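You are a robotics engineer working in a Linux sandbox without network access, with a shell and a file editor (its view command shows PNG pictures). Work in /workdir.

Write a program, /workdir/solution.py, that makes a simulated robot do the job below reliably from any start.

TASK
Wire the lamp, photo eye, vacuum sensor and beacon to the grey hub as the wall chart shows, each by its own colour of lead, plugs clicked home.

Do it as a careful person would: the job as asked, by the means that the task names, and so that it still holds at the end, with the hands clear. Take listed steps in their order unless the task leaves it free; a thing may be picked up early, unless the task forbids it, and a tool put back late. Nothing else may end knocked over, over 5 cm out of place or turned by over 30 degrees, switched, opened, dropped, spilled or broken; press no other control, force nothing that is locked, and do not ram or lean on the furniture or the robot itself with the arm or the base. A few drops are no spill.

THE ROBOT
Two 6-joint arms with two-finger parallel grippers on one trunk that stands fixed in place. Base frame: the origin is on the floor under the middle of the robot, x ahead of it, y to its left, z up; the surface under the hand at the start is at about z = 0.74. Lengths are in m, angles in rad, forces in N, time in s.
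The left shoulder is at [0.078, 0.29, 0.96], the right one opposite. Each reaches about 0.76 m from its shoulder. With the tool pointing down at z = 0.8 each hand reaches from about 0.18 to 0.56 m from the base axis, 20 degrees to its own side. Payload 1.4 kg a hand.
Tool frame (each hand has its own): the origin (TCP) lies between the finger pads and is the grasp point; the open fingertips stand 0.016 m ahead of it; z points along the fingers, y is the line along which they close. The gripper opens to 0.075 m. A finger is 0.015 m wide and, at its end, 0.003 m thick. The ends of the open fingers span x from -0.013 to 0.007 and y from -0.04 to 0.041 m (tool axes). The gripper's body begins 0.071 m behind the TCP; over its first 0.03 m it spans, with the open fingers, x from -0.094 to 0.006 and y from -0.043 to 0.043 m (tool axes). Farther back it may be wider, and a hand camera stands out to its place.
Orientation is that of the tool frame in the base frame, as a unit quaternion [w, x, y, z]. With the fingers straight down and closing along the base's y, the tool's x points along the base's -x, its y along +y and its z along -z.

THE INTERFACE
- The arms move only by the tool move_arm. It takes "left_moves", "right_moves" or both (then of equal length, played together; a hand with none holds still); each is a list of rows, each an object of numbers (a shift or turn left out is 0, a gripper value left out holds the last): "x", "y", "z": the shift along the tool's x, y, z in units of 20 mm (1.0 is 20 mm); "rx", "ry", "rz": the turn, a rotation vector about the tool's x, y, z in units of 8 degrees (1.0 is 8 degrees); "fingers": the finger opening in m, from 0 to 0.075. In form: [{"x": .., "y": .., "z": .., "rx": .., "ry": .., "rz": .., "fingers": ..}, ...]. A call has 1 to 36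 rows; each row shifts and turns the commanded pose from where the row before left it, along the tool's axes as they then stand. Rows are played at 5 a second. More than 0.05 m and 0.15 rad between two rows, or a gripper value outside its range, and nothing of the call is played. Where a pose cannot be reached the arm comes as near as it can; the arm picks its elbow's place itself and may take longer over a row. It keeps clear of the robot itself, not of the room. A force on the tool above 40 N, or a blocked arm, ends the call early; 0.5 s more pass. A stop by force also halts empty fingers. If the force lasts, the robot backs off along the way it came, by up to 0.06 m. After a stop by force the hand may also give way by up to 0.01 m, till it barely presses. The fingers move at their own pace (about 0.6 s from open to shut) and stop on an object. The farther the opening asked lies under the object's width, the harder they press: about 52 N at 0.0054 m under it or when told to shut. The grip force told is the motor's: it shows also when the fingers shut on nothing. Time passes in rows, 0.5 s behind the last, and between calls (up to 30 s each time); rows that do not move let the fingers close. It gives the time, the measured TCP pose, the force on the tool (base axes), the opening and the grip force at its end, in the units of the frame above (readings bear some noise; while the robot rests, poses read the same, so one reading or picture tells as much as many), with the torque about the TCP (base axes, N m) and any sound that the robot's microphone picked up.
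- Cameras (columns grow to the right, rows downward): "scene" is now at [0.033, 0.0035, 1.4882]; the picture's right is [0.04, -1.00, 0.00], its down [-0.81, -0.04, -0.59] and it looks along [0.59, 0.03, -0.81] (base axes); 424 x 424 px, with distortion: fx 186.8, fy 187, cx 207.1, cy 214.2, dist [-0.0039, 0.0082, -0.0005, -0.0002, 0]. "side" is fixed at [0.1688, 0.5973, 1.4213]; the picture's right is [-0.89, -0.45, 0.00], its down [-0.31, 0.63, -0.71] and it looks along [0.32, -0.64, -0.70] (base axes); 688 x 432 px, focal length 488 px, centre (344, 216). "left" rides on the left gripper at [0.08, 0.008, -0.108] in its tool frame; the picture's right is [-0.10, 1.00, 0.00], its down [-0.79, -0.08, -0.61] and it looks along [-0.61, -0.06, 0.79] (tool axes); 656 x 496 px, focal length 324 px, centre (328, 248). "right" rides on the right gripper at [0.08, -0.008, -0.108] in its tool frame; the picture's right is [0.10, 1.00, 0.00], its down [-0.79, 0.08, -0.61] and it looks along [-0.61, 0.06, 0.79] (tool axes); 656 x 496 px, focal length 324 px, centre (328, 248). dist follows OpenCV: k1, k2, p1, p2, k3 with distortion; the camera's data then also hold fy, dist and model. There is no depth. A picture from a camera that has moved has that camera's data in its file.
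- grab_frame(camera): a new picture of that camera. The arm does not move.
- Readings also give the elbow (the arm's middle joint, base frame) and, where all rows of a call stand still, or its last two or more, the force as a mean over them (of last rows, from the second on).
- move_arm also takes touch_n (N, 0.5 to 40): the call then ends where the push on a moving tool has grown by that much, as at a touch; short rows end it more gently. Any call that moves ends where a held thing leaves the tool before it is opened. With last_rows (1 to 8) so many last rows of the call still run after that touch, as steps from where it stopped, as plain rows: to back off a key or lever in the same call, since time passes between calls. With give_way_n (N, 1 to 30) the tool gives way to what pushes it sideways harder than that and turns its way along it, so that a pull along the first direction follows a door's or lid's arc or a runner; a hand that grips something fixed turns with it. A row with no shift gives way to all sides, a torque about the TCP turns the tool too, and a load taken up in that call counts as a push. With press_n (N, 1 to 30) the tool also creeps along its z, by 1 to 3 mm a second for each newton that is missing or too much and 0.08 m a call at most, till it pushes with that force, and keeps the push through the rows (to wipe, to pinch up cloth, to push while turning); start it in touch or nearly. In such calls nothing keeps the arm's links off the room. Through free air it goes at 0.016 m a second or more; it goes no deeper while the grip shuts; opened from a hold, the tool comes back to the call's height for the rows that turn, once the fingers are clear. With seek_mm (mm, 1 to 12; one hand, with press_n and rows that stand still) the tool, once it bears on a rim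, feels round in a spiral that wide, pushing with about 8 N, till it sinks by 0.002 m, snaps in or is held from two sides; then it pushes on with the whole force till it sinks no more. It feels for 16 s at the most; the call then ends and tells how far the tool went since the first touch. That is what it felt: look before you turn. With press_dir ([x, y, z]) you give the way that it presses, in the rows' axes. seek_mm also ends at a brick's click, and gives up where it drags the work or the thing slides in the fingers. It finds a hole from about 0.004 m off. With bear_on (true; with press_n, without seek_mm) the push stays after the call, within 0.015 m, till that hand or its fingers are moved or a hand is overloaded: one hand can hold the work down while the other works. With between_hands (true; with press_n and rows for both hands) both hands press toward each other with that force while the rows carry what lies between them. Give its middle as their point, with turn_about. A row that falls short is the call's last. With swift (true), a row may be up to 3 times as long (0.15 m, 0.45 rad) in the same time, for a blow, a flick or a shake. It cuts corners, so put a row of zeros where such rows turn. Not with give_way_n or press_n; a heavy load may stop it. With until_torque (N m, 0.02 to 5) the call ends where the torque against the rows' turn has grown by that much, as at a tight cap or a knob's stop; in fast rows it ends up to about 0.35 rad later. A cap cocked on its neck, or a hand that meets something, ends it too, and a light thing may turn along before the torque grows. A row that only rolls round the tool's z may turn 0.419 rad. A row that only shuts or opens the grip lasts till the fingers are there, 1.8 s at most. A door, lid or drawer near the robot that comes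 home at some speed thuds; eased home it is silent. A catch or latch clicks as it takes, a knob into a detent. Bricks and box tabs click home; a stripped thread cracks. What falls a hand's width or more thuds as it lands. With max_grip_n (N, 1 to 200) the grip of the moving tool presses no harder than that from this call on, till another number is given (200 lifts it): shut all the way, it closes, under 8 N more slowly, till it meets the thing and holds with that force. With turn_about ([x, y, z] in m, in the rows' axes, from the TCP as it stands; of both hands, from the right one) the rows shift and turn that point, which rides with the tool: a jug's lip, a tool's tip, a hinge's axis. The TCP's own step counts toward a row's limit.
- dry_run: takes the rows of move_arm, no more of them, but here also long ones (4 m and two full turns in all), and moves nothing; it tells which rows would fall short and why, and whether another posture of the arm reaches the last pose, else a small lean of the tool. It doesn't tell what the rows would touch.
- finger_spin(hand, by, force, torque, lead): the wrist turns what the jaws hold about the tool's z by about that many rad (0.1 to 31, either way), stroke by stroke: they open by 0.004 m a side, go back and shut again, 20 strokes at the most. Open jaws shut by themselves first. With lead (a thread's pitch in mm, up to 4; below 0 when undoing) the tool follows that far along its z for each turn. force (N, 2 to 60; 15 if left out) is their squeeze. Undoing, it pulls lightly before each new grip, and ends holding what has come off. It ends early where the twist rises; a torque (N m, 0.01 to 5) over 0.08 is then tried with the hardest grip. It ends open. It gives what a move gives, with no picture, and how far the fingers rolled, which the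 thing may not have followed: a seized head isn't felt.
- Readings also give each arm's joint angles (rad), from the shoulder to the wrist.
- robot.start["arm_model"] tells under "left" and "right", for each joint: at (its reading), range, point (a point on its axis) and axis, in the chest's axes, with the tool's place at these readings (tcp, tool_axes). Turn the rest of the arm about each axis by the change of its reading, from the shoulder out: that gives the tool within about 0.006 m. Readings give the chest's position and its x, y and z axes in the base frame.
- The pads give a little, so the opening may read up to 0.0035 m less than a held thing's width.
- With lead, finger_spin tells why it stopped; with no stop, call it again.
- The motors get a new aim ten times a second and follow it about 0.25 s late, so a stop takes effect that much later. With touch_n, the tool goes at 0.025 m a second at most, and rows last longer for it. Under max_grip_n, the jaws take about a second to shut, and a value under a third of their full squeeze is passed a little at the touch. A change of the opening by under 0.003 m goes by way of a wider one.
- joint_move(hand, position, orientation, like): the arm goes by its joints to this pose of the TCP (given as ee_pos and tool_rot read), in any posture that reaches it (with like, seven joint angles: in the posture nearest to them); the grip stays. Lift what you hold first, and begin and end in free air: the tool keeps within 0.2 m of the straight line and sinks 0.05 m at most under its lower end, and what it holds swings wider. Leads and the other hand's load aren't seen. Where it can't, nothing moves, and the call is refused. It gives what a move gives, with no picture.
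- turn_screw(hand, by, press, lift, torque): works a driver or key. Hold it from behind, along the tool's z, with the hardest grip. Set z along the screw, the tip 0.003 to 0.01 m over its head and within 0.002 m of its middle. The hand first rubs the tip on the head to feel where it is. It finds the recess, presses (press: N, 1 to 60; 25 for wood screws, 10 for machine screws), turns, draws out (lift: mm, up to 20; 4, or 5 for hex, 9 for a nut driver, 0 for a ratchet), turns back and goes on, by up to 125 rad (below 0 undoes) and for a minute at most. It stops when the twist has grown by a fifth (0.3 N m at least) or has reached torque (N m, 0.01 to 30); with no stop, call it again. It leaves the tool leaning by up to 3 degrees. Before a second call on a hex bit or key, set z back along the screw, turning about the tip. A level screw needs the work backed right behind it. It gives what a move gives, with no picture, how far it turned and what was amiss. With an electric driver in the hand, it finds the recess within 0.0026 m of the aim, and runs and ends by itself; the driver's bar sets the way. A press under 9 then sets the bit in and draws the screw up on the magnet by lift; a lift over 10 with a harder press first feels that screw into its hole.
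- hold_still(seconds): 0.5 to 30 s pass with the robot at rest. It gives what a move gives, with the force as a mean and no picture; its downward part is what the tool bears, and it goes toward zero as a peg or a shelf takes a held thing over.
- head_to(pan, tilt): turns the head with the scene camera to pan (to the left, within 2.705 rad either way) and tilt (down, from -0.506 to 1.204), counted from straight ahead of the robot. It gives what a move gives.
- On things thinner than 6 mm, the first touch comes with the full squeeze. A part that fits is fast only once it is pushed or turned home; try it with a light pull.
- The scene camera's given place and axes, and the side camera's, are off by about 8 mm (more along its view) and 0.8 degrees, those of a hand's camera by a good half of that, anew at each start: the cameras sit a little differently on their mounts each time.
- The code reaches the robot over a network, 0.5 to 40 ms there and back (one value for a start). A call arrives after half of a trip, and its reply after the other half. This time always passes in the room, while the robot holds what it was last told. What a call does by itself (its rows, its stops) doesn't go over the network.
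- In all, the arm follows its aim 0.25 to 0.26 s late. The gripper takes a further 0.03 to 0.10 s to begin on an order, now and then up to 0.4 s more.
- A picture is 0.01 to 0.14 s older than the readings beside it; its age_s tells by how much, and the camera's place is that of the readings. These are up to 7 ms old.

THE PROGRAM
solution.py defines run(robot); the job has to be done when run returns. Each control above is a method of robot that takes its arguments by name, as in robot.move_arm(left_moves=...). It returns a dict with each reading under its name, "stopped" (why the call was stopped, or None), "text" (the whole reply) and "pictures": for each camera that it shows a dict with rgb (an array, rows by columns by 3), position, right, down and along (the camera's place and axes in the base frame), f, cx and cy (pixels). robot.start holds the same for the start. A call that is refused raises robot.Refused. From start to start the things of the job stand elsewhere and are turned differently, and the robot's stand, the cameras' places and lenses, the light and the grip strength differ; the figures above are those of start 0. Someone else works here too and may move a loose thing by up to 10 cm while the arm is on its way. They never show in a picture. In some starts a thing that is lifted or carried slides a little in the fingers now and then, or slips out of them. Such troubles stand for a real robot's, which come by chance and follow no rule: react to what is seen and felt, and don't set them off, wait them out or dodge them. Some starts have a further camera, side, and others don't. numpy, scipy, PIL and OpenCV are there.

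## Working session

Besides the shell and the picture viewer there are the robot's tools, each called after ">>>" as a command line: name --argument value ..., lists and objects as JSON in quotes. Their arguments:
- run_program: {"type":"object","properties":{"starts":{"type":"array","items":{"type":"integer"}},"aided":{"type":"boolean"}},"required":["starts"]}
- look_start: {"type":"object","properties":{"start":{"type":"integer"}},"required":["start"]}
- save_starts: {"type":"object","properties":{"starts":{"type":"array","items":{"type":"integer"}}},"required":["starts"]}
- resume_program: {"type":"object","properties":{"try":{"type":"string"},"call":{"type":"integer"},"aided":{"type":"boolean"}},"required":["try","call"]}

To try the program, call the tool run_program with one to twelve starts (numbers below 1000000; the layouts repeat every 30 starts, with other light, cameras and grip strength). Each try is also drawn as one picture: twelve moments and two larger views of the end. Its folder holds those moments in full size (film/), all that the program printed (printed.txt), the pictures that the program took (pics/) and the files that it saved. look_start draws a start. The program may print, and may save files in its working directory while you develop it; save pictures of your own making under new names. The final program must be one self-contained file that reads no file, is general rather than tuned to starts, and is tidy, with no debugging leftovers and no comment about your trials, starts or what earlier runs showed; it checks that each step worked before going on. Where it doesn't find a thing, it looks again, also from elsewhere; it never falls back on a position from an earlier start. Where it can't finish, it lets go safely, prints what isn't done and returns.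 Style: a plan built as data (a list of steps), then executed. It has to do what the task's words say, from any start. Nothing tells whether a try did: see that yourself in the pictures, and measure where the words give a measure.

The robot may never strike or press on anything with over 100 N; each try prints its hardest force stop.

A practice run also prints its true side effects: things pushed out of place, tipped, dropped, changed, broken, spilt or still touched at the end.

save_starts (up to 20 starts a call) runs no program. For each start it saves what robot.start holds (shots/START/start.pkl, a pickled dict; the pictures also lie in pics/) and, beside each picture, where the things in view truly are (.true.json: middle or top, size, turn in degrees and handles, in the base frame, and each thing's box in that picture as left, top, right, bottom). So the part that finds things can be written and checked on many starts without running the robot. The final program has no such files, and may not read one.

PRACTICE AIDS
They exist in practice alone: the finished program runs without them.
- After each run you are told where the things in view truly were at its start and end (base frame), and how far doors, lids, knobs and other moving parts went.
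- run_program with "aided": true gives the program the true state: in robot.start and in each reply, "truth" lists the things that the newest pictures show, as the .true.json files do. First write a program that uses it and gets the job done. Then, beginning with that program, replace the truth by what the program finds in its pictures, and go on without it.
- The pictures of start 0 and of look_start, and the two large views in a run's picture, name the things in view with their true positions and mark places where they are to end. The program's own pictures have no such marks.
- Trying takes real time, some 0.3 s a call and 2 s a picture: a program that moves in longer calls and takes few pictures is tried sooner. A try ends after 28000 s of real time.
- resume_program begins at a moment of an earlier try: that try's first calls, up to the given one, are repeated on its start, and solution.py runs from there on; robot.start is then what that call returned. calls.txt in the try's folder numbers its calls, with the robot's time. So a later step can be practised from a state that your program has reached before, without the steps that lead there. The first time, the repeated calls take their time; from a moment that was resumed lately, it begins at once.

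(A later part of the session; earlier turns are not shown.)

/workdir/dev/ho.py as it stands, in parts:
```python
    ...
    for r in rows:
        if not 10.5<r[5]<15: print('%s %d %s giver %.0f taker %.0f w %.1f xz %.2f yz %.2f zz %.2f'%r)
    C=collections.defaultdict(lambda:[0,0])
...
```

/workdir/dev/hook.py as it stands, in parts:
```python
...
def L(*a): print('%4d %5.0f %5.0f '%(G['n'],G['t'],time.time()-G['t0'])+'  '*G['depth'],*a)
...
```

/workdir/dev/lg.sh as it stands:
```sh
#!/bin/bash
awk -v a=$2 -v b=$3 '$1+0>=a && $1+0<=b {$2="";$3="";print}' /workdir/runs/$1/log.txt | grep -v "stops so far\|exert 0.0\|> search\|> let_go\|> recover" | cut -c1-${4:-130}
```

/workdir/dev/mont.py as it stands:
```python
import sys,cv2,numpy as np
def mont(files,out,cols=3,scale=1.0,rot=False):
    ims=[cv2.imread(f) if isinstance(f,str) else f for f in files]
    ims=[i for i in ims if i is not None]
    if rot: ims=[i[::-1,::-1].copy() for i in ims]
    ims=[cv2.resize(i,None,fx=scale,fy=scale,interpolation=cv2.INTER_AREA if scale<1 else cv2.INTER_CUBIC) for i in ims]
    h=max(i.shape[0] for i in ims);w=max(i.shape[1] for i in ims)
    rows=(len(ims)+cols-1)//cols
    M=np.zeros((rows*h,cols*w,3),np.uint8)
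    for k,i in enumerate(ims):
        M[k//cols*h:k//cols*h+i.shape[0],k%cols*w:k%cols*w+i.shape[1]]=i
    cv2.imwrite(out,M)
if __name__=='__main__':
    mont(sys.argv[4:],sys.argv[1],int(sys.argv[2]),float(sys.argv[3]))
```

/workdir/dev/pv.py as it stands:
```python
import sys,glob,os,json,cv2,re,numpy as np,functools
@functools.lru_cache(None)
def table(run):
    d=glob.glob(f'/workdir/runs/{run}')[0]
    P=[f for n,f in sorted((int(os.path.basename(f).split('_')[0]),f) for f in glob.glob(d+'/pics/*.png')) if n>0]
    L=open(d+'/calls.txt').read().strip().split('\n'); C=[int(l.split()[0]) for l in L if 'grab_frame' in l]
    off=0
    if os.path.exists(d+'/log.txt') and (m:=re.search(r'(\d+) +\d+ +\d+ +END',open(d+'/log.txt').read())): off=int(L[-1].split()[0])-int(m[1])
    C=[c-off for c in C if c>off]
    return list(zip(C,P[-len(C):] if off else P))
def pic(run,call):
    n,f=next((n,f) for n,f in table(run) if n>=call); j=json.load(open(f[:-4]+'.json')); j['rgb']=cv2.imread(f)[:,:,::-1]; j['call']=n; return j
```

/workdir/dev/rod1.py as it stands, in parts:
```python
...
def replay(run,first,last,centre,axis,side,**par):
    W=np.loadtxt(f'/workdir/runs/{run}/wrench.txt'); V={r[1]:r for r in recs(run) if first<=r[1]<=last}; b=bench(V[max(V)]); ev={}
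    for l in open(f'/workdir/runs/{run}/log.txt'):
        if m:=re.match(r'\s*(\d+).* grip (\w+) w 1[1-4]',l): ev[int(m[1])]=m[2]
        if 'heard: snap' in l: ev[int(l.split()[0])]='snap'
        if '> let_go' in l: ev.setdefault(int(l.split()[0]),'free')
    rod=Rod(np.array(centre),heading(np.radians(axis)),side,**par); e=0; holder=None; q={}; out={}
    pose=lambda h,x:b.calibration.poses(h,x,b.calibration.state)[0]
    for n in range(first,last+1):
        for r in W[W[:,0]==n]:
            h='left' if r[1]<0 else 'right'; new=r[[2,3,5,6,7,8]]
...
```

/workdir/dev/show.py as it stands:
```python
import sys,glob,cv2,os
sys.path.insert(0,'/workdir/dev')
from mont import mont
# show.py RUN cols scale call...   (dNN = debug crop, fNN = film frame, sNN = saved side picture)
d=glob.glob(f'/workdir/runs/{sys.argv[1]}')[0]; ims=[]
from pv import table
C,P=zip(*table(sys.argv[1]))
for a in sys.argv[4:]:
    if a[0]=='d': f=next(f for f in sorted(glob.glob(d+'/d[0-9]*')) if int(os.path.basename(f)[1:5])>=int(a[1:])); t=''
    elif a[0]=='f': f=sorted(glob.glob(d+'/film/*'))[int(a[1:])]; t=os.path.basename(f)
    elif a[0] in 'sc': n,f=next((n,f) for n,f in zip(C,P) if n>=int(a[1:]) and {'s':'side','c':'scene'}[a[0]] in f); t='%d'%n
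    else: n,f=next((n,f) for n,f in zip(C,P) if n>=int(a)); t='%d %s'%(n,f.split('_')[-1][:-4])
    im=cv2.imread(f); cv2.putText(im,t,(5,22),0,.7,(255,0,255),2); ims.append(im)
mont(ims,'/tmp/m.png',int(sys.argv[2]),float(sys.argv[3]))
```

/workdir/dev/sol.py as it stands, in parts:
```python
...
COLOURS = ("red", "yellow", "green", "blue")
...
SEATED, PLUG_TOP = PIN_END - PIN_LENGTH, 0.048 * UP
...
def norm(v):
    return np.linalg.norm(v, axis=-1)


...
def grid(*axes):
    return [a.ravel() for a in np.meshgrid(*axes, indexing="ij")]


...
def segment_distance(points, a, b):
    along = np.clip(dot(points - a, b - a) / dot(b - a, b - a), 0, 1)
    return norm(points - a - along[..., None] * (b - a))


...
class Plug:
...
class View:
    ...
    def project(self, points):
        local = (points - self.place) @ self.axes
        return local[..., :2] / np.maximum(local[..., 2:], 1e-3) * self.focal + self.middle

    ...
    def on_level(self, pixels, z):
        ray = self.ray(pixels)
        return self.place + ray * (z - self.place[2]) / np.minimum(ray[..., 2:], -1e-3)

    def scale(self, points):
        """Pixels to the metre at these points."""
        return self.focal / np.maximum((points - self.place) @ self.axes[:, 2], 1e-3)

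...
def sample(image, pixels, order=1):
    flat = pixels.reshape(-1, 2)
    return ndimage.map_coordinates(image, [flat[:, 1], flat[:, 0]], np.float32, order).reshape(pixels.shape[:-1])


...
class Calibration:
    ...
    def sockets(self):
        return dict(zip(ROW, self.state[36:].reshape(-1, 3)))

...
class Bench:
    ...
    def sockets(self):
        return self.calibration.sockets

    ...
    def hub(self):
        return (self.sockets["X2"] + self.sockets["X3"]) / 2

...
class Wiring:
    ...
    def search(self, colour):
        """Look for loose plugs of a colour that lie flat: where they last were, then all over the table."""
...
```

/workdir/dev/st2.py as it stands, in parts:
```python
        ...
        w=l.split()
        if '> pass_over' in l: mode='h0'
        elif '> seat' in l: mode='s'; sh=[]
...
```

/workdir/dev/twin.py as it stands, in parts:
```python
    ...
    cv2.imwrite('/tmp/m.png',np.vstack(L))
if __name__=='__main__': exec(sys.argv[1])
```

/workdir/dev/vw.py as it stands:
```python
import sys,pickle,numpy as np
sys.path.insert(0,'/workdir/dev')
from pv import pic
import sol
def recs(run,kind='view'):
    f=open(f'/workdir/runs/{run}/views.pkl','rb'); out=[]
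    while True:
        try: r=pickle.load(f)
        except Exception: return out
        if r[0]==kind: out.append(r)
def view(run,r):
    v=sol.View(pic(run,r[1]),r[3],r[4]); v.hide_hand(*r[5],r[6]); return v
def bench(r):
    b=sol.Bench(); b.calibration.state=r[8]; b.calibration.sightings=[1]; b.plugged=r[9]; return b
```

View /tmp/m.png

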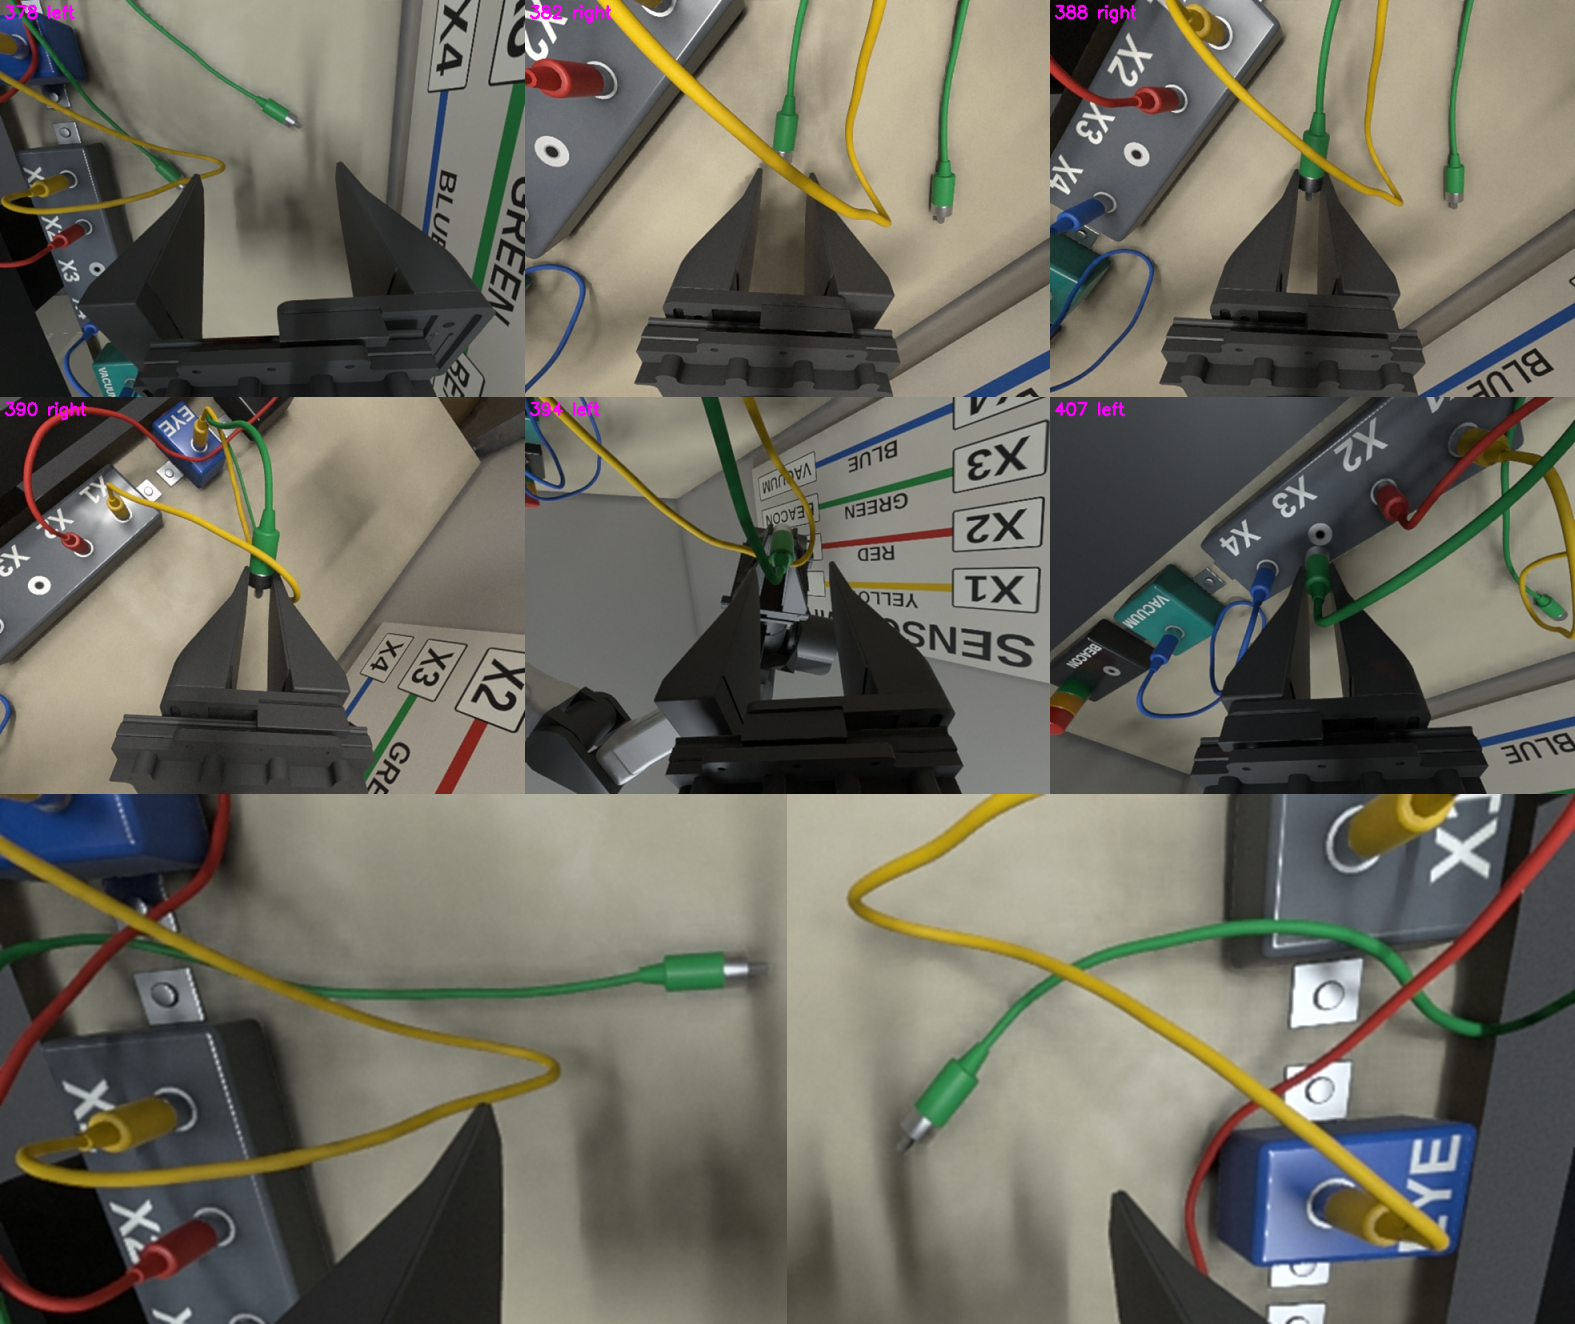

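```bash
cd /workdir; tail -12 src/e_job.py; sed -n 1,112p src/b_vision.py; grep -n "def thick_places" -A14 src/b_vision.py; grep -n "def find_cable" -A24 src/b_vision.py
```

```text
    q, above = arm.joints_for(p, R), arm.joints_for(p + 0.07 * UP, R)
    free = np.cumprod((np.minimum(arm.margin(q), arm.margin(above)) > 0.07) & (arm.room(q, 0.02).min(-1) > 0), 0)
    cost = 0.2 * abs(np.sin(first)) + abs(lean) - 0.3 * free.sum(0) + 0.1 * norm(q[0] - arm.joints)
    cost = np.where(free[6], cost, np.inf)
    best = cost.argmin()
    return cost[best], arm, list(zip(p[:, best], R[:, best]))[:free[:, best].sum()]


def crowding(bench, place, colour):
    """A cost for the other leads round a place on the table."""
    around = place + np.arange(0.004, 0.04, 0.004)[:, None, None] * CIRCLE
    return 15 * bench.covered(around, [other for other in COLOURS if other != colour]).mean()


# ---------------------------------------------------------------- pictures

# Hue, its tolerance and the least saturation of each lead, on OpenCV's scales.
HUES = {"red": (2, 8, 115), "yellow": (24, 6, 145), "green": (66, 14, 75), "blue": (110, 8, 105)}
FINGER_OUTLINE = np.array([[7.9, 20.8, -49.6], [6.2, 7.1, -12.3], [5.6, 2.55, 16.25], [4.7, 0.1, 15.75],
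                           [-5.5, 0.1, 15.9], [-17.8, 0.05, 1.8], [-43.7, 1.7, -27.4]]) / 1000
FINGER_ROOT = np.array([[6, 1, -12], [8, 24, -70], [8, 3, -70], [-80, 2, -50], [-80, 20, -70]]) / 1000
PLUG_PROFILE = np.array([[-0.035, 0.002], [-0.0231, 0.002], [-0.023, 0.0028], [-BODY_HALF - 1e-4, 0.0044],
                         [-BODY_HALF, BODY_RADIUS], [BODY_HALF, BODY_RADIUS]]).T
# Outline samples: place along the plug, share of the way round to its limb, and rim (front 1, rear -1, none 0).
PLUG_SAMPLES = np.array(
    [(s, side, 0) for side in (1, -1) for s in np.r_[np.linspace(-0.009, 0.009, 7), np.linspace(-0.021, -0.014, 4)]]
    + [(rim * BODY_HALF, share, rim) for rim in (1, -1) for share in np.linspace(-0.85, 0.85, 11)]).T
CIRCLE = heading(np.arange(36) * np.pi / 18)
LYING_SPREADS = ([0.005, 0.005, 0.002], [0.3, 0.3, 0.03])


@dataclass
class Plug:
    colour: str
    centre: np.ndarray
    axis: np.ndarray

    def moved(self, p, R):
        return Plug(self.colour, p + R @ self.centre, R @ self.axis)

    def seen_from(self, p, R):
        return self.moved(-R.T @ p, R.T)


def nominal_mount(hand):
    side = SIDE[hand]
    axes = [[0.0975 * side, -0.7868, -0.6094], [0.9952, 0.0773 * side, 0.0597 * side], [0, -0.6124, 0.7906]]
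    return np.array([0.0798, -0.008 * side, -0.108]), turn(rotvec(axes))


def picture_axes(picture):
    return turn(rotvec(np.transpose([picture["right"], picture["down"], picture["along"]])))


class View:
    """A hand camera's picture, with its place and axes; the grey gripper in it sets the white balance."""

    def __init__(self, picture, place, axes):
        rgb = np.asarray(picture["rgb"], np.float32)
        grey = rgb[-len(rgb) // 9:, rgb.shape[1] // 3:-rgb.shape[1] // 3].mean((0, 1)) + 1
        self.rgb = np.ascontiguousarray(np.minimum(rgb * np.clip(grey.mean() / grey, 0.85, 1.2), 255), np.uint8)
        self.focal, self.middle = picture["f"], np.array([picture["cx"], picture["cy"]]) - 0.5
        self.place, self.axes = place, axes
        self.free = np.ones(self.rgb.shape[:2], np.uint8)
        self.tool = None
        r, g, b = np.moveaxis(self.rgb.astype(np.float32), 2, 0)
        self.shade = {"dark": -(r + g + b) / 3, "white": np.minimum(r, np.minimum(g, 1.2 * b)), "red": r - 1.25 * g,
                      "yellow": np.minimum(r, g) - 1.35 * b, "green": g - np.maximum(r, b), "blue": b - 1.1 * g}
        hsv = cv2.cvtColor(cv2.GaussianBlur(self.rgb, (0, 0), 0.8), cv2.COLOR_RGB2HSV)
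        hue, saturation, value = np.moveaxis(hsv.astype(np.int16), 2, 0)
        self.mask = {}
        for colour, (middle, reach, least) in HUES.items():
            tint = saturation * ((abs((hue - middle + 90) % 180 - 90) < reach) & (value > 25))
            over_gleams = cv2.morphologyEx(np.uint8(tint > least), cv2.MORPH_CLOSE, np.ones((9, 9)))
            self.mask[colour] = over_gleams & (tint > 0.6 * least)

    def project(self, points):
        local = (points - self.place) @ self.axes
        return local[..., :2] / np.maximum(local[..., 2:], 1e-3) * self.focal + self.middle

    def ray(self, pixels):
        flat = (pixels - self.middle) / self.focal
        return unit(np.concatenate([flat, np.ones_like(flat[..., :1])], -1) @ self.axes.T)

    def on_level(self, pixels, z):
        ray = self.ray(pixels)
        return self.place + ray * (z - self.place[2]) / np.minimum(ray[..., 2:], -1e-3)

    def scale(self, points):
        """Pixels to the metre at these points."""
        return self.focal / np.maximum((points - self.place) @ self.axes[:, 2], 1e-3)

    def shows(self, points):
        return sample(self.free, self.project(points), 0) > 0

    def hide(self, corners):
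        hull = cv2.convexHull(np.round(self.project(corners)).astype(np.int32))
        cv2.fillConvexPoly(self.free, hull, 0)
        cv2.polylines(self.free, [hull], True, 0, 3)

    def hide_hand(self, p, R, width):
        self.tool = (p, R)
        tip = np.vstack([FINGER_OUTLINE[1:6], FINGER_ROOT[:1]])
        root = np.vstack([FINGER_OUTLINE[[0, 1, 5, 6]], FINGER_ROOT])
        for part, side in itertools.product((tip, root), (1, -1)):
            self.hide(p + (part + [0, width / 2, 0]) * [1, side, 1] @ R.T)
        self.hide(p + np.transpose(grid([0.008, -0.09], [-0.052, 0.052], [-0.056, -0.1])) @ R.T)

    def normals(self, points, tangents):
        pixels = self.project(points)
        step = unit(self.project(points + 1e-4 * tangents) - pixels)
        return pixels, step[..., ::-1] * [-1, 1]


def sample(image, pixels, order=1):
    flat = pixels.reshape(-1, 2)
    return ndimage.map_coordinates(image, [flat[:, 1], flat[:, 0]], np.float32, order).reshape(pixels.shape[:-1])


def find_edges(image, pixels, normals, reach):
    """The steepest fall of the image along each normal, and its strength."""
    steps = np.arange(-reach - 1, reach + 1.01, 0.5)
    values = sample(image, pixels[:, None] + normals[:, None] * steps[:, None])
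    fall = -ndimage.gaussian_filter1d(values, 1.6, axis=1, order=1, mode="nearest")
288:def thick_places(view, colour):
289-    """Places on the table in front of which this colour shows about as thick as a plug."""
290-    thickness = cv2.distanceTransform(view.mask[colour] & view.free, cv2.DIST_L2, 5)
291-    rows, columns = np.nonzero(thickness > 2.5)
292-    places = view.on_level(np.c_[columns, rows], TABLE + BODY_RADIUS)
293-    ratio = thickness[rows, columns] / (BODY_RADIUS * view.scale(places))
294-    return thinned(places[(ratio > 0.7) & (ratio < 2.2) & (unit(view.place - places)[:, 2] > 0.4)], 0.002)
295-
296-
297-def find_lying(view, colour, seeds):
298-    """Plugs of one colour that lie flat on the table at some of these places."""
299-    if not len(seeds):
300-        return []
301-    scores = np.array([plug_scores(view, colour, seeds, axis, 0.0016) for axis in CIRCLE])
302-    best, plugs = scores.max(0), []
315:def find_cable(view, colour):
316-    """Places on the table where a lead runs straight with nothing beside it, and its directions there."""
317-    mask = view.mask[colour] & view.free
318-    thickness = cv2.distanceTransform(mask, cv2.DIST_L2, 5)
319-    rows, columns = np.nonzero((thickness > 1) & (thickness >= cv2.dilate(thickness, None)))
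320-    places = thinned(view.on_level(np.c_[columns, rows], TABLE + 0.004), 0.008)
321-    places = places[unit(view.place - places)[:, 2] > 0.7]
322-    runs = places[:, None, None] + CIRCLE[:18, None] * np.linspace(-0.012, 0.012, 9)[:, None]
323-    depth = sample(thickness, view.project(runs)).min(-1)
324-    directions = CIRCLE[depth.argmax(1)]
325-    along, across = grid([-0.006, 0, 0.006], np.r_[-16:-5:2, 6:17:2] / 1000)
326-    flanks = places[:, None] + directions[:, None] * along[:, None] + np.cross(UP, directions)[:, None] * across[:, None]
327-    good = (depth.max(1) > 0.5) & (sample(sum(view.mask.values()), view.project(flanks), 0).mean(1) < 0.04)
328-    return places[good], directions[good]
329-
330-
331-def lettering(ink):
332-    """A word and its last letter, each cut to its bounds and blurred, as vectors of unit length."""
333-    _, parts, bounds, _ = cv2.connectedComponentsWithStats(np.uint8(ink > 0.55 * ink.max()), connectivity=4)
334-    left, _, width, height, area = bounds.T
335-    bold = (width > 5) & (area > 2.5 * height) & (area > 0.22 * width * height)
336-    letters = sorted(np.flatnonzero(bold & (height > 10) & (height < 0.85 * len(ink))), key=left.item)
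337-    patterns = []
338-    for chosen in (letters, letters[-1:]):
339-        x, y, across, down = cv2.boundingRect(np.uint8(np.isin(parts, chosen)))
```

```bash
cd /workdir/dev; cat > rid.py <<'E'
from vw import *
import glob,re,cv2
from sol import *
from multiprocessing import Pool
def one(run):
    out=[]; R=recs(run); F=recs(run,'fit')
    for l in open(f'/workdir/runs/{run}/log.txt'):
        if '> pass_over' in l:
            n=int(l.split()[0]); r=next((r for r in R if r[1]>n),None)
            if r is None or r[1]>n+4 or r[2] not in l: continue
            f=next((f for f in F if f[1]==r[1]),None)
            if f is None: continue
            pl=Plug(**f[2]); v=view(run,r)
            s,a=grid(np.arange(-.06,.02,.001),np.arange(-.014,.0141,.001))
            pts=pl.centre+np.outer(s,pl.axis)+np.outer(a,r[5][1][:,1]); px=v.project(pts)
            best=(0,'')
            for c in COLOURS:
                if c!=pl.colour:
                    t=cv2.distanceTransform(v.mask[c],cv2.DIST_L2,5); t=cv2.dilate(t,np.ones((13,13)))*v.mask[c]
                    q=sample(t,px,0)/v.scale(pts)/.002
                    best=max(best,(int(((q>.8)&(q<1.7)).sum()),c))
            u=v.project(pl.centre-.015*pl.axis).astype(int); o=np.clip(u-130,0,[656-260,496-260])
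            out.append((best[0],best[1],run,r[1],pl.colour,v.rgb[o[1]:o[1]+260,o[0]:o[0]+260,::-1].copy()))
    return out
if __name__=='__main__':
    runs=sorted(d.split('/')[-1] for g in sys.argv[1:] for d in glob.glob('/workdir/runs/'+g))
    O=sum(Pool(2).map(one,runs),[]); O.sort(key=lambda o:-o[0]); pickle.dump(O,open('/tmp/rid.pkl','wb'))
    print(len(O),[o[0] for o in O[:80]])
    from mont import mont
    for o in O[:35]: cv2.putText(o[5],'%s %d %d %s'%(o[2].replace('_start','/'),o[3],o[0],o[1][:1]),(3,16),0,.55,(255,0,255),2)
    mont([o[5] for o in O[:35]],'/tmp/m.png',7,.9)
E
python3 rid.py '037*' '040*' '042*' '045*' '049*'
```

```text
506 [160, 145, 136, 109, 94, 93, 91, 87, 71, 69, 67, 66, 64, 64, 62, 61, 61, 58, 57, 56, 56, 55, 54, 54, 54, 53, 53, 53, 53, 53, 51, 50, 50, 48, 47, 46, 46, 45, 45, 44, 43, 43, 40, 39, 39, 37, 34, 34, 33, 33, 32, 31, 30, 30, 30, 28, 27, 27, 26, 26, 25, 25, 24, 23, 22, 21, 20, 19, 18, 17, 17, 16, 15, 15, 14, 14, 13, 12, 12, 12]
```

View /tmp/m.png

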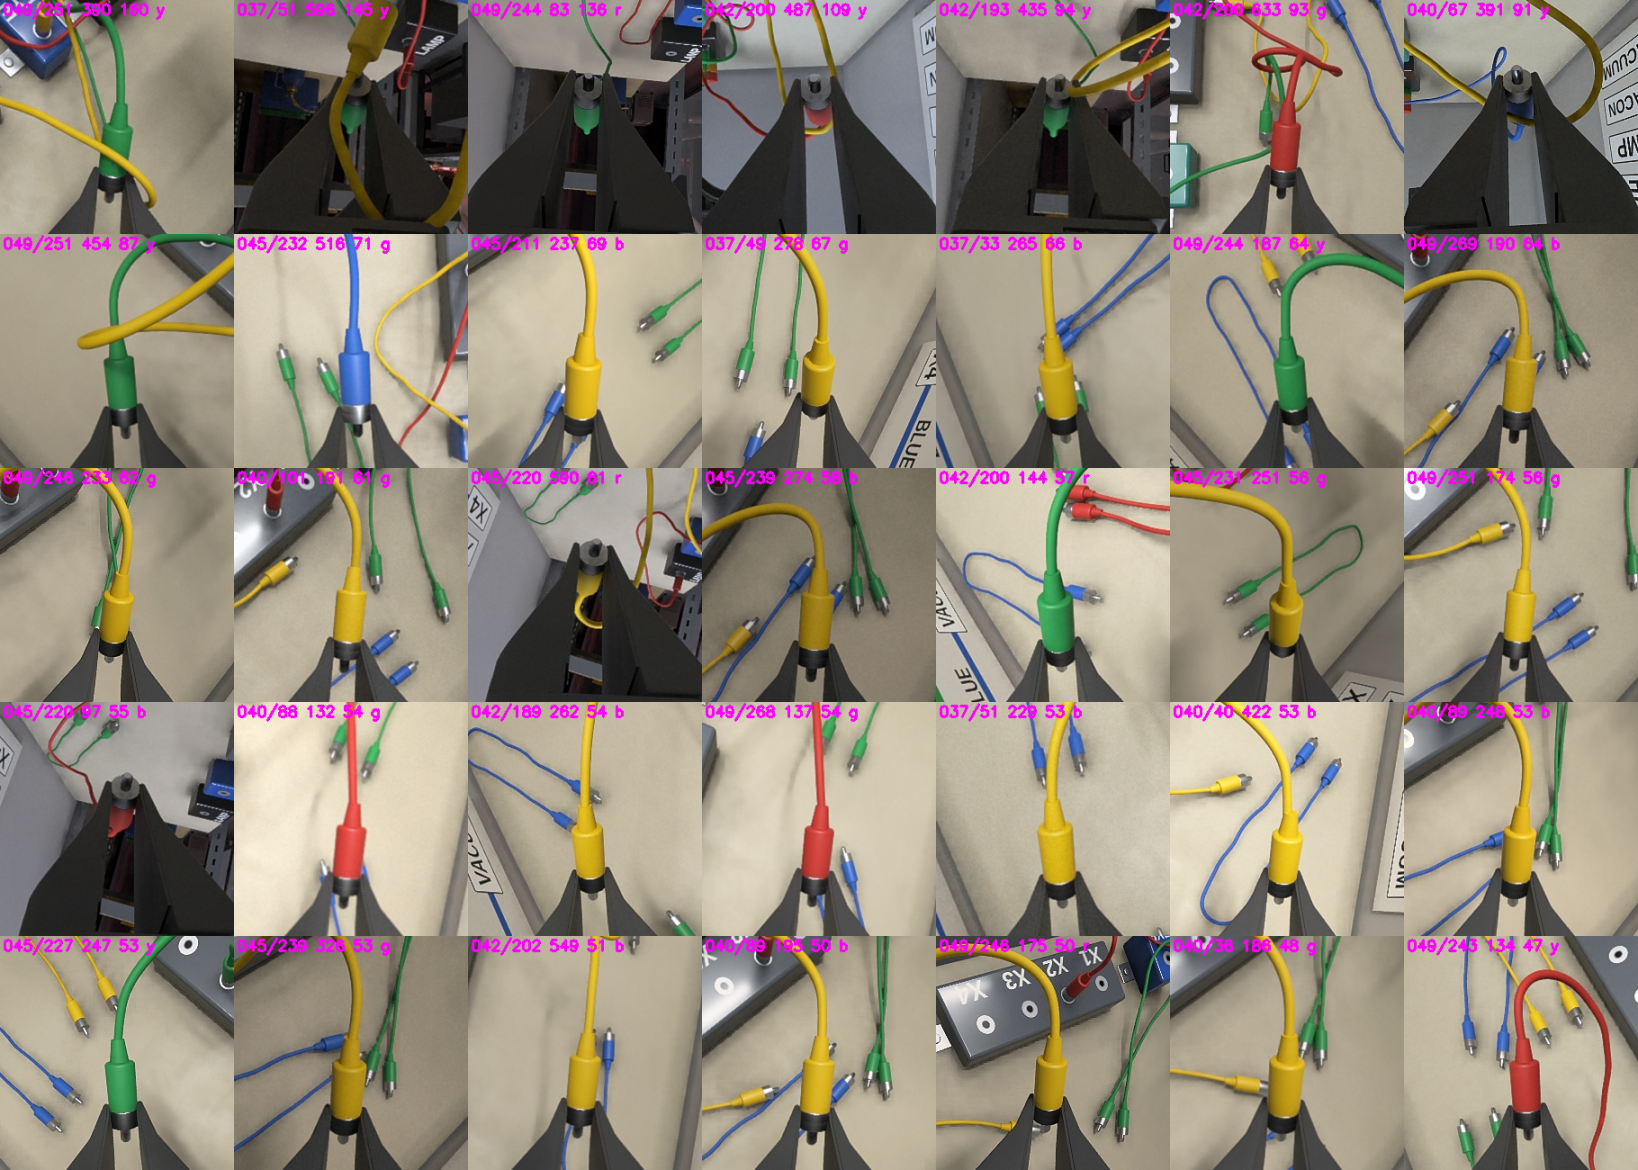

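```bash
cd /workdir/dev; cat > rid2.py <<'E'
from vw import *
import glob,re,cv2
from sol import *
from multiprocessing import Pool
CH={'red':('X2','lamp'),'yellow':('X1','eye'),'green':('X3','beacon'),'blue':('X4','vacuum')}
def one(run):
    out=[]; R=recs(run); F=recs(run,'fit'); L=open(f'/workdir/runs/{run}/log.txt').read().split('\n')
    for i,l in enumerate(L):
        if ' seen ' in l: sn=int(l.split()[0])
        if ' grasp ' in l and ' s 0.0' not in l:
            n=int(l.split()[0]); r=next(r for r in R if r[1]==sn); f=next((f for f in F if n<f[1]<n+6),None)
            if f is None: continue
            pl=Plug(**f[3]); b=bench(r); b.chart=CH
            loops=[c for c in CH if all(e in b.plugged for e in CH[c])]
            if not loops: continue
            v=view(run,r); best=(1,'',0)
            for c in loops:
                t=cv2.distanceTransform(v.mask[c]&v.free,cv2.DIST_L2,5); rows,cols=np.nonzero((t>1.5)&(cv2.dilate(t,np.ones((15,15)))<6))
                P=v.on_level(np.c_[cols,rows],.80); P=P[(sum(norm(P-b.sockets[e]-PLUG_TOP) for e in CH[c])<.4)&(P[:,0]>b.hub[0]+.03)]
                if len(P)>20:
                    d=segment_distance(P*[1,1,0],(pl.centre+.02*pl.axis)*[1,1,0],(pl.centre-.05*pl.axis)*[1,1,0]); k=np.argsort(d)[10]; best=min(best,(d[k],c,(P[k]-pl.centre)@pl.axis))
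            u=v.project(pl.centre).astype(int); o=np.clip(u-130,0,[656-260,496-260])
            nxt=next((re.search('> (\w+)',m)[1] for m in L[i+1:] if '> ' in m),'')
            out.append((best,run,n,pl.colour,re.search(r' a (\S+)',l)[1],nxt,v.rgb[o[1]:o[1]+260,o[0]:o[0]+260,::-1].copy(),pl.centre-b.hub))
    return out
if __name__=='__main__':
    runs=sorted(d.split('/')[-1] for g in sys.argv[1:] for d in glob.glob('/workdir/runs/'+g))
    O=sum(Pool(2).map(one,runs),[]); O.sort(key=lambda o:o[0][0]); print(len(O),[int(o[0][0]*1000) for o in O[:90]])
    from mont import mont
    for o in O[:42]:
        cv2.putText(o[6],'%s %d %s'%(o[1].replace('_start','/'),o[2],o[4]),(3,16),0,.55,(255,0,255),2)
        cv2.putText(o[6],'%s under %s %d %s'%(o[3][0],o[0][1][0],o[0][0]*1000,o[5][:4]),(3,250),0,.55,(255,0,255),2)
    mont([o[6] for o in O[:42]],'/tmp/m.png',7,.9)
E
python3 rid2.py '037*' '040*' '042*' '045*' '049*'
```

```text
587 [0, 0, 0, 0, 0, 0, 0, 0, 0, 0, 0, 0, 0, 0, 0, 0, 0, 0, 0, 1, 1, 1, 1, 1, 1, 1, 1, 1, 1, 1, 1, 1, 2, 2, 2, 2, 2, 3, 3, 3, 3, 3, 3, 3, 4, 4, 4, 4, 4, 5, 5, 6, 6, 6, 6, 6, 7, 7, 7, 8, 8, 8, 8, 9, 9, 9, 10, 10, 11, 12, 12, 12, 12, 13, 13, 13, 14, 14, 15, 15, 15, 15, 15, 16, 16, 16, 16, 16, 16, 17]/workdir/dev/rid2.py:23: SyntaxWarning: invalid escape sequence '\w'
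  nxt=next((re.search('> (\w+)',m)[1] for m in L[i+1:] if '> ' in m),'')
```

View /tmp/m.png

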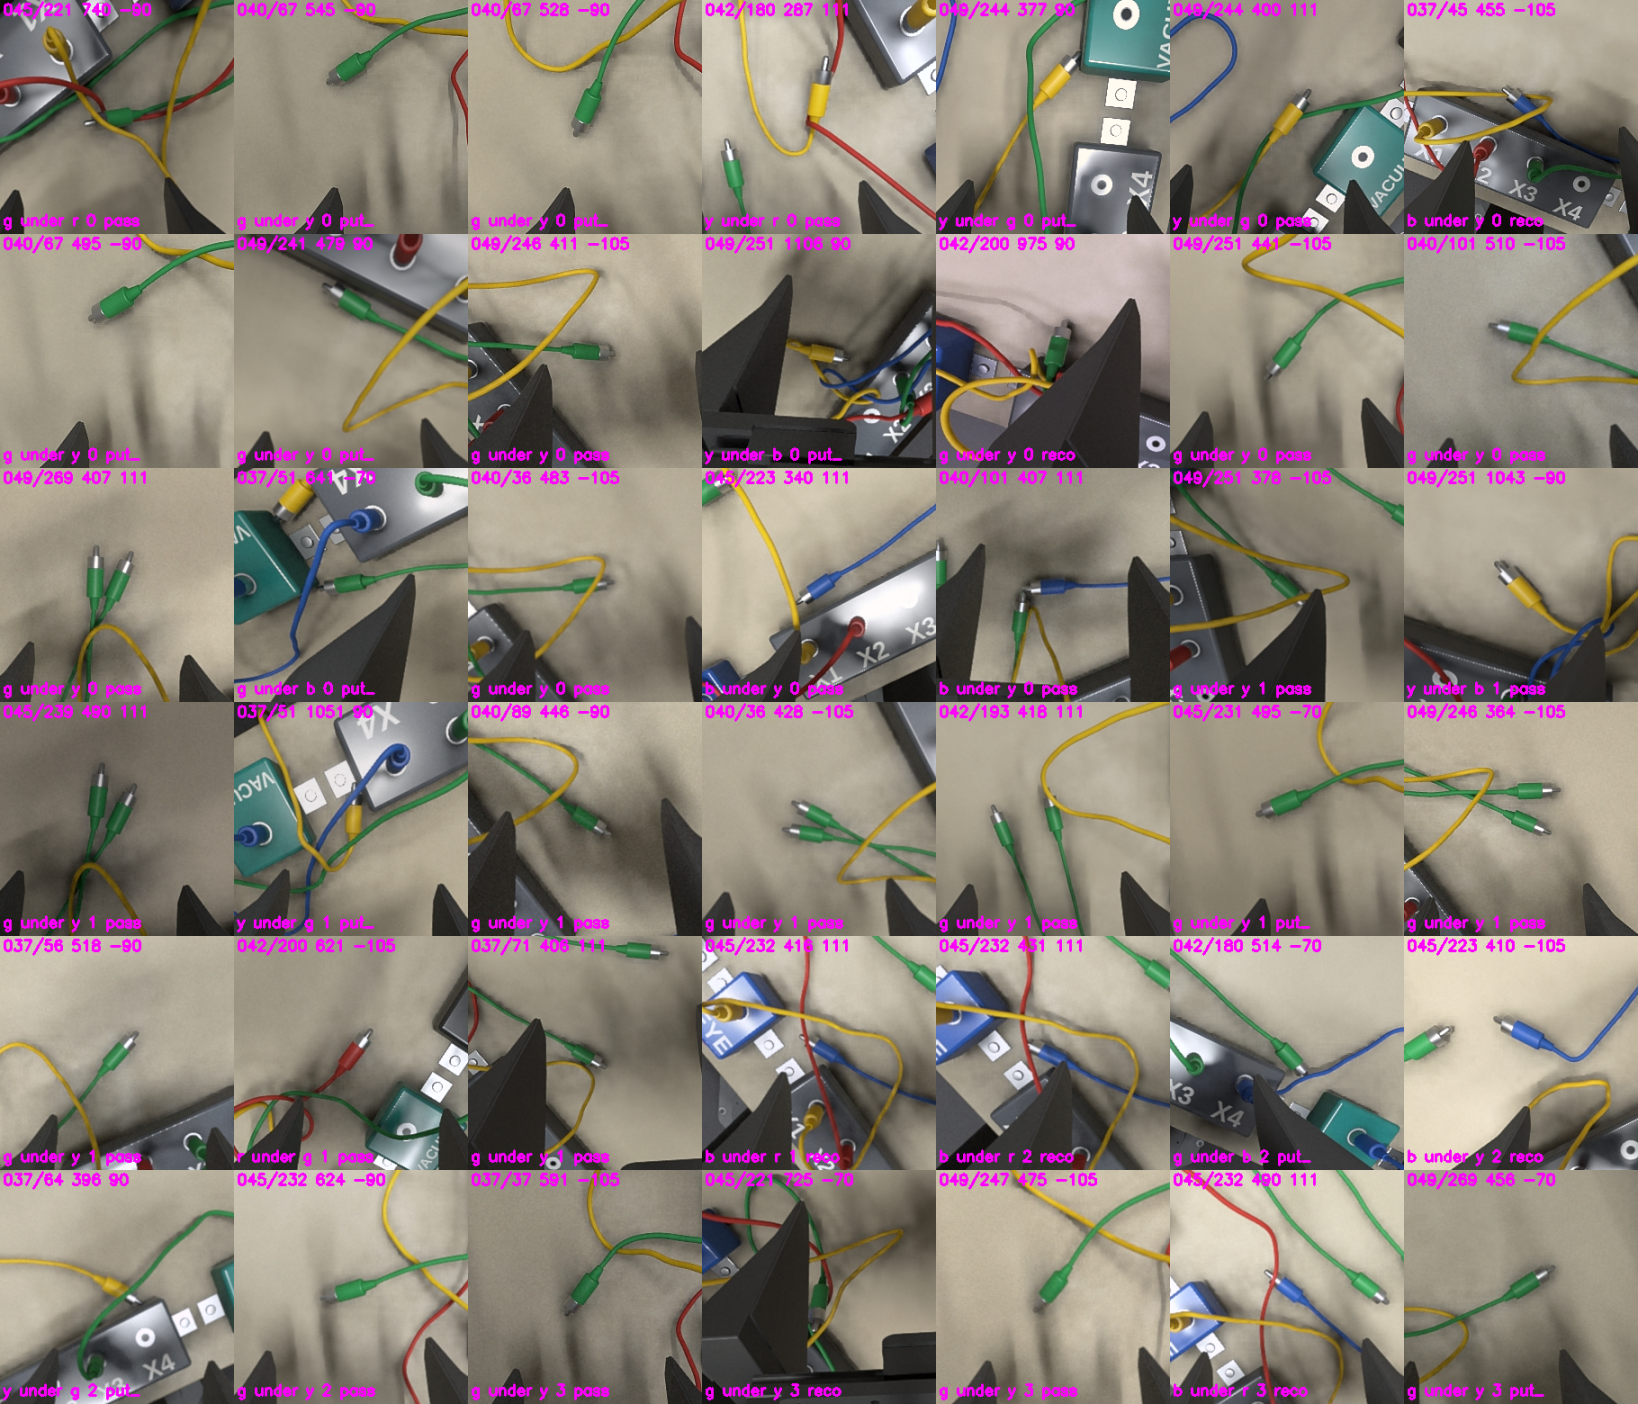

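```bash
cd /workdir; dev/lg.sh 049_start241 540 870 150 | grep "on robot\|wind_away\|twisted\|TEXT" | cut -c1-120; cd dev; python3 show.py 049_start241 3 0.8 551 553 555 856 858 860; cd ..; for f in runs/037* runs/040* runs/042* runs/045* runs/049*; do echo -n "${f##*start}:$(grep '> connect' $f/log.txt | head -4 | awk '{printf substr($6,1,1)}') "; done
```

```text
552   on robot ('lamp', array([186., 150., 800.])) ('X2', array([186., 150., 800.]))
552   > wind_away lamp
580   twisted F [-1.1 1.2 0.5] T [-0.02, 0.02, -0.06] lag 1.4
598   on robot ('lamp', array([186., 162., 800.])) ('X2', array([186., 162., 800.]))
598   > wind_away X2
622   on robot ('lamp', array([186., 183., 800.])) ('X2', array([186., 183., 800.]))
622   > wind_away lamp
647   twisted F [-3.1 -0.5 2.1] T [-0.04, -0.05, -0.06] lag 1.8
665   on robot ('lamp', array([186., 146., 805.])) ('X2', array([186., 126., 810.]))
665   > wind_away X2
682   twisted F [1.5 1.6 2.9] T [-0.03, -0.01, 0.07] lag 2.9
699   on robot ('lamp', array([186., 152., 810.])) ('X2', array([186., 124., 810.]))
699   > wind_away lamp
729   twisted F [-1.7 0.1 2.2] T [-0.02, -0.04, -0.06] lag 1.4
747   on robot ('lamp', array([186., 152., 810.])) ('X2', array([186., 123., 812.]))
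747   > wind_away X2
764   twisted F [0. 2.3 1.2] T [-0.01, -0.04, 0.09] lag 1.8
781   on robot ('lamp', array([186., 154., 808.])) ('X2', array([186., 122., 815.]))
781   > wind_away lamp
810   twisted F [-1.5 0.2 0. ] T [0.04, 0.02, -0.07] lag 1.6
828   on robot ('lamp', array([186., 156., 805.])) ('X2', array([186., 126., 810.]))
828   > wind_away X2
845   twisted F [0.9 0.3 1.4] T [-0.02, -0.05, 0.09] lag 3.2
862   on robot ('lamp', array([186., 66., 800.])) ('X2', array([186., 66., 800.]))
32:rybg 33:rybg 37:rybg 45:gryb 49:rybg 51:rybg 53:rybg 56:rybg 64:gryb 71:rybg 77:rgyb 91:rybg 101:rybg 107:rgyb 121:rybg 151:rybg 36:rybg 40:rybg 42:rybg 63:rybg 67:rybg 81:rybg 88:rybg 89:rybg 180:rybg 185:rybg 188:rybg 189:rybg 193:rybg 194:rybg 196:yrbg 198:rybg 200:gyrb 202:rybg 204:rybg 205:rybg 211:rybg 220:rybg 221:rybg 222:rybg 223:rybg 227:rgyb 230:gyrb 231:rybg 232:rybg 235:rybg 237:rybg 239:rybg 241:rybg 242:rybg 243:rybg 244:gryb 246:rybg 247:rybg 250:rybg 251:rybg 257:rgyb 259:rybg 268:rybg 269:rybg 
```

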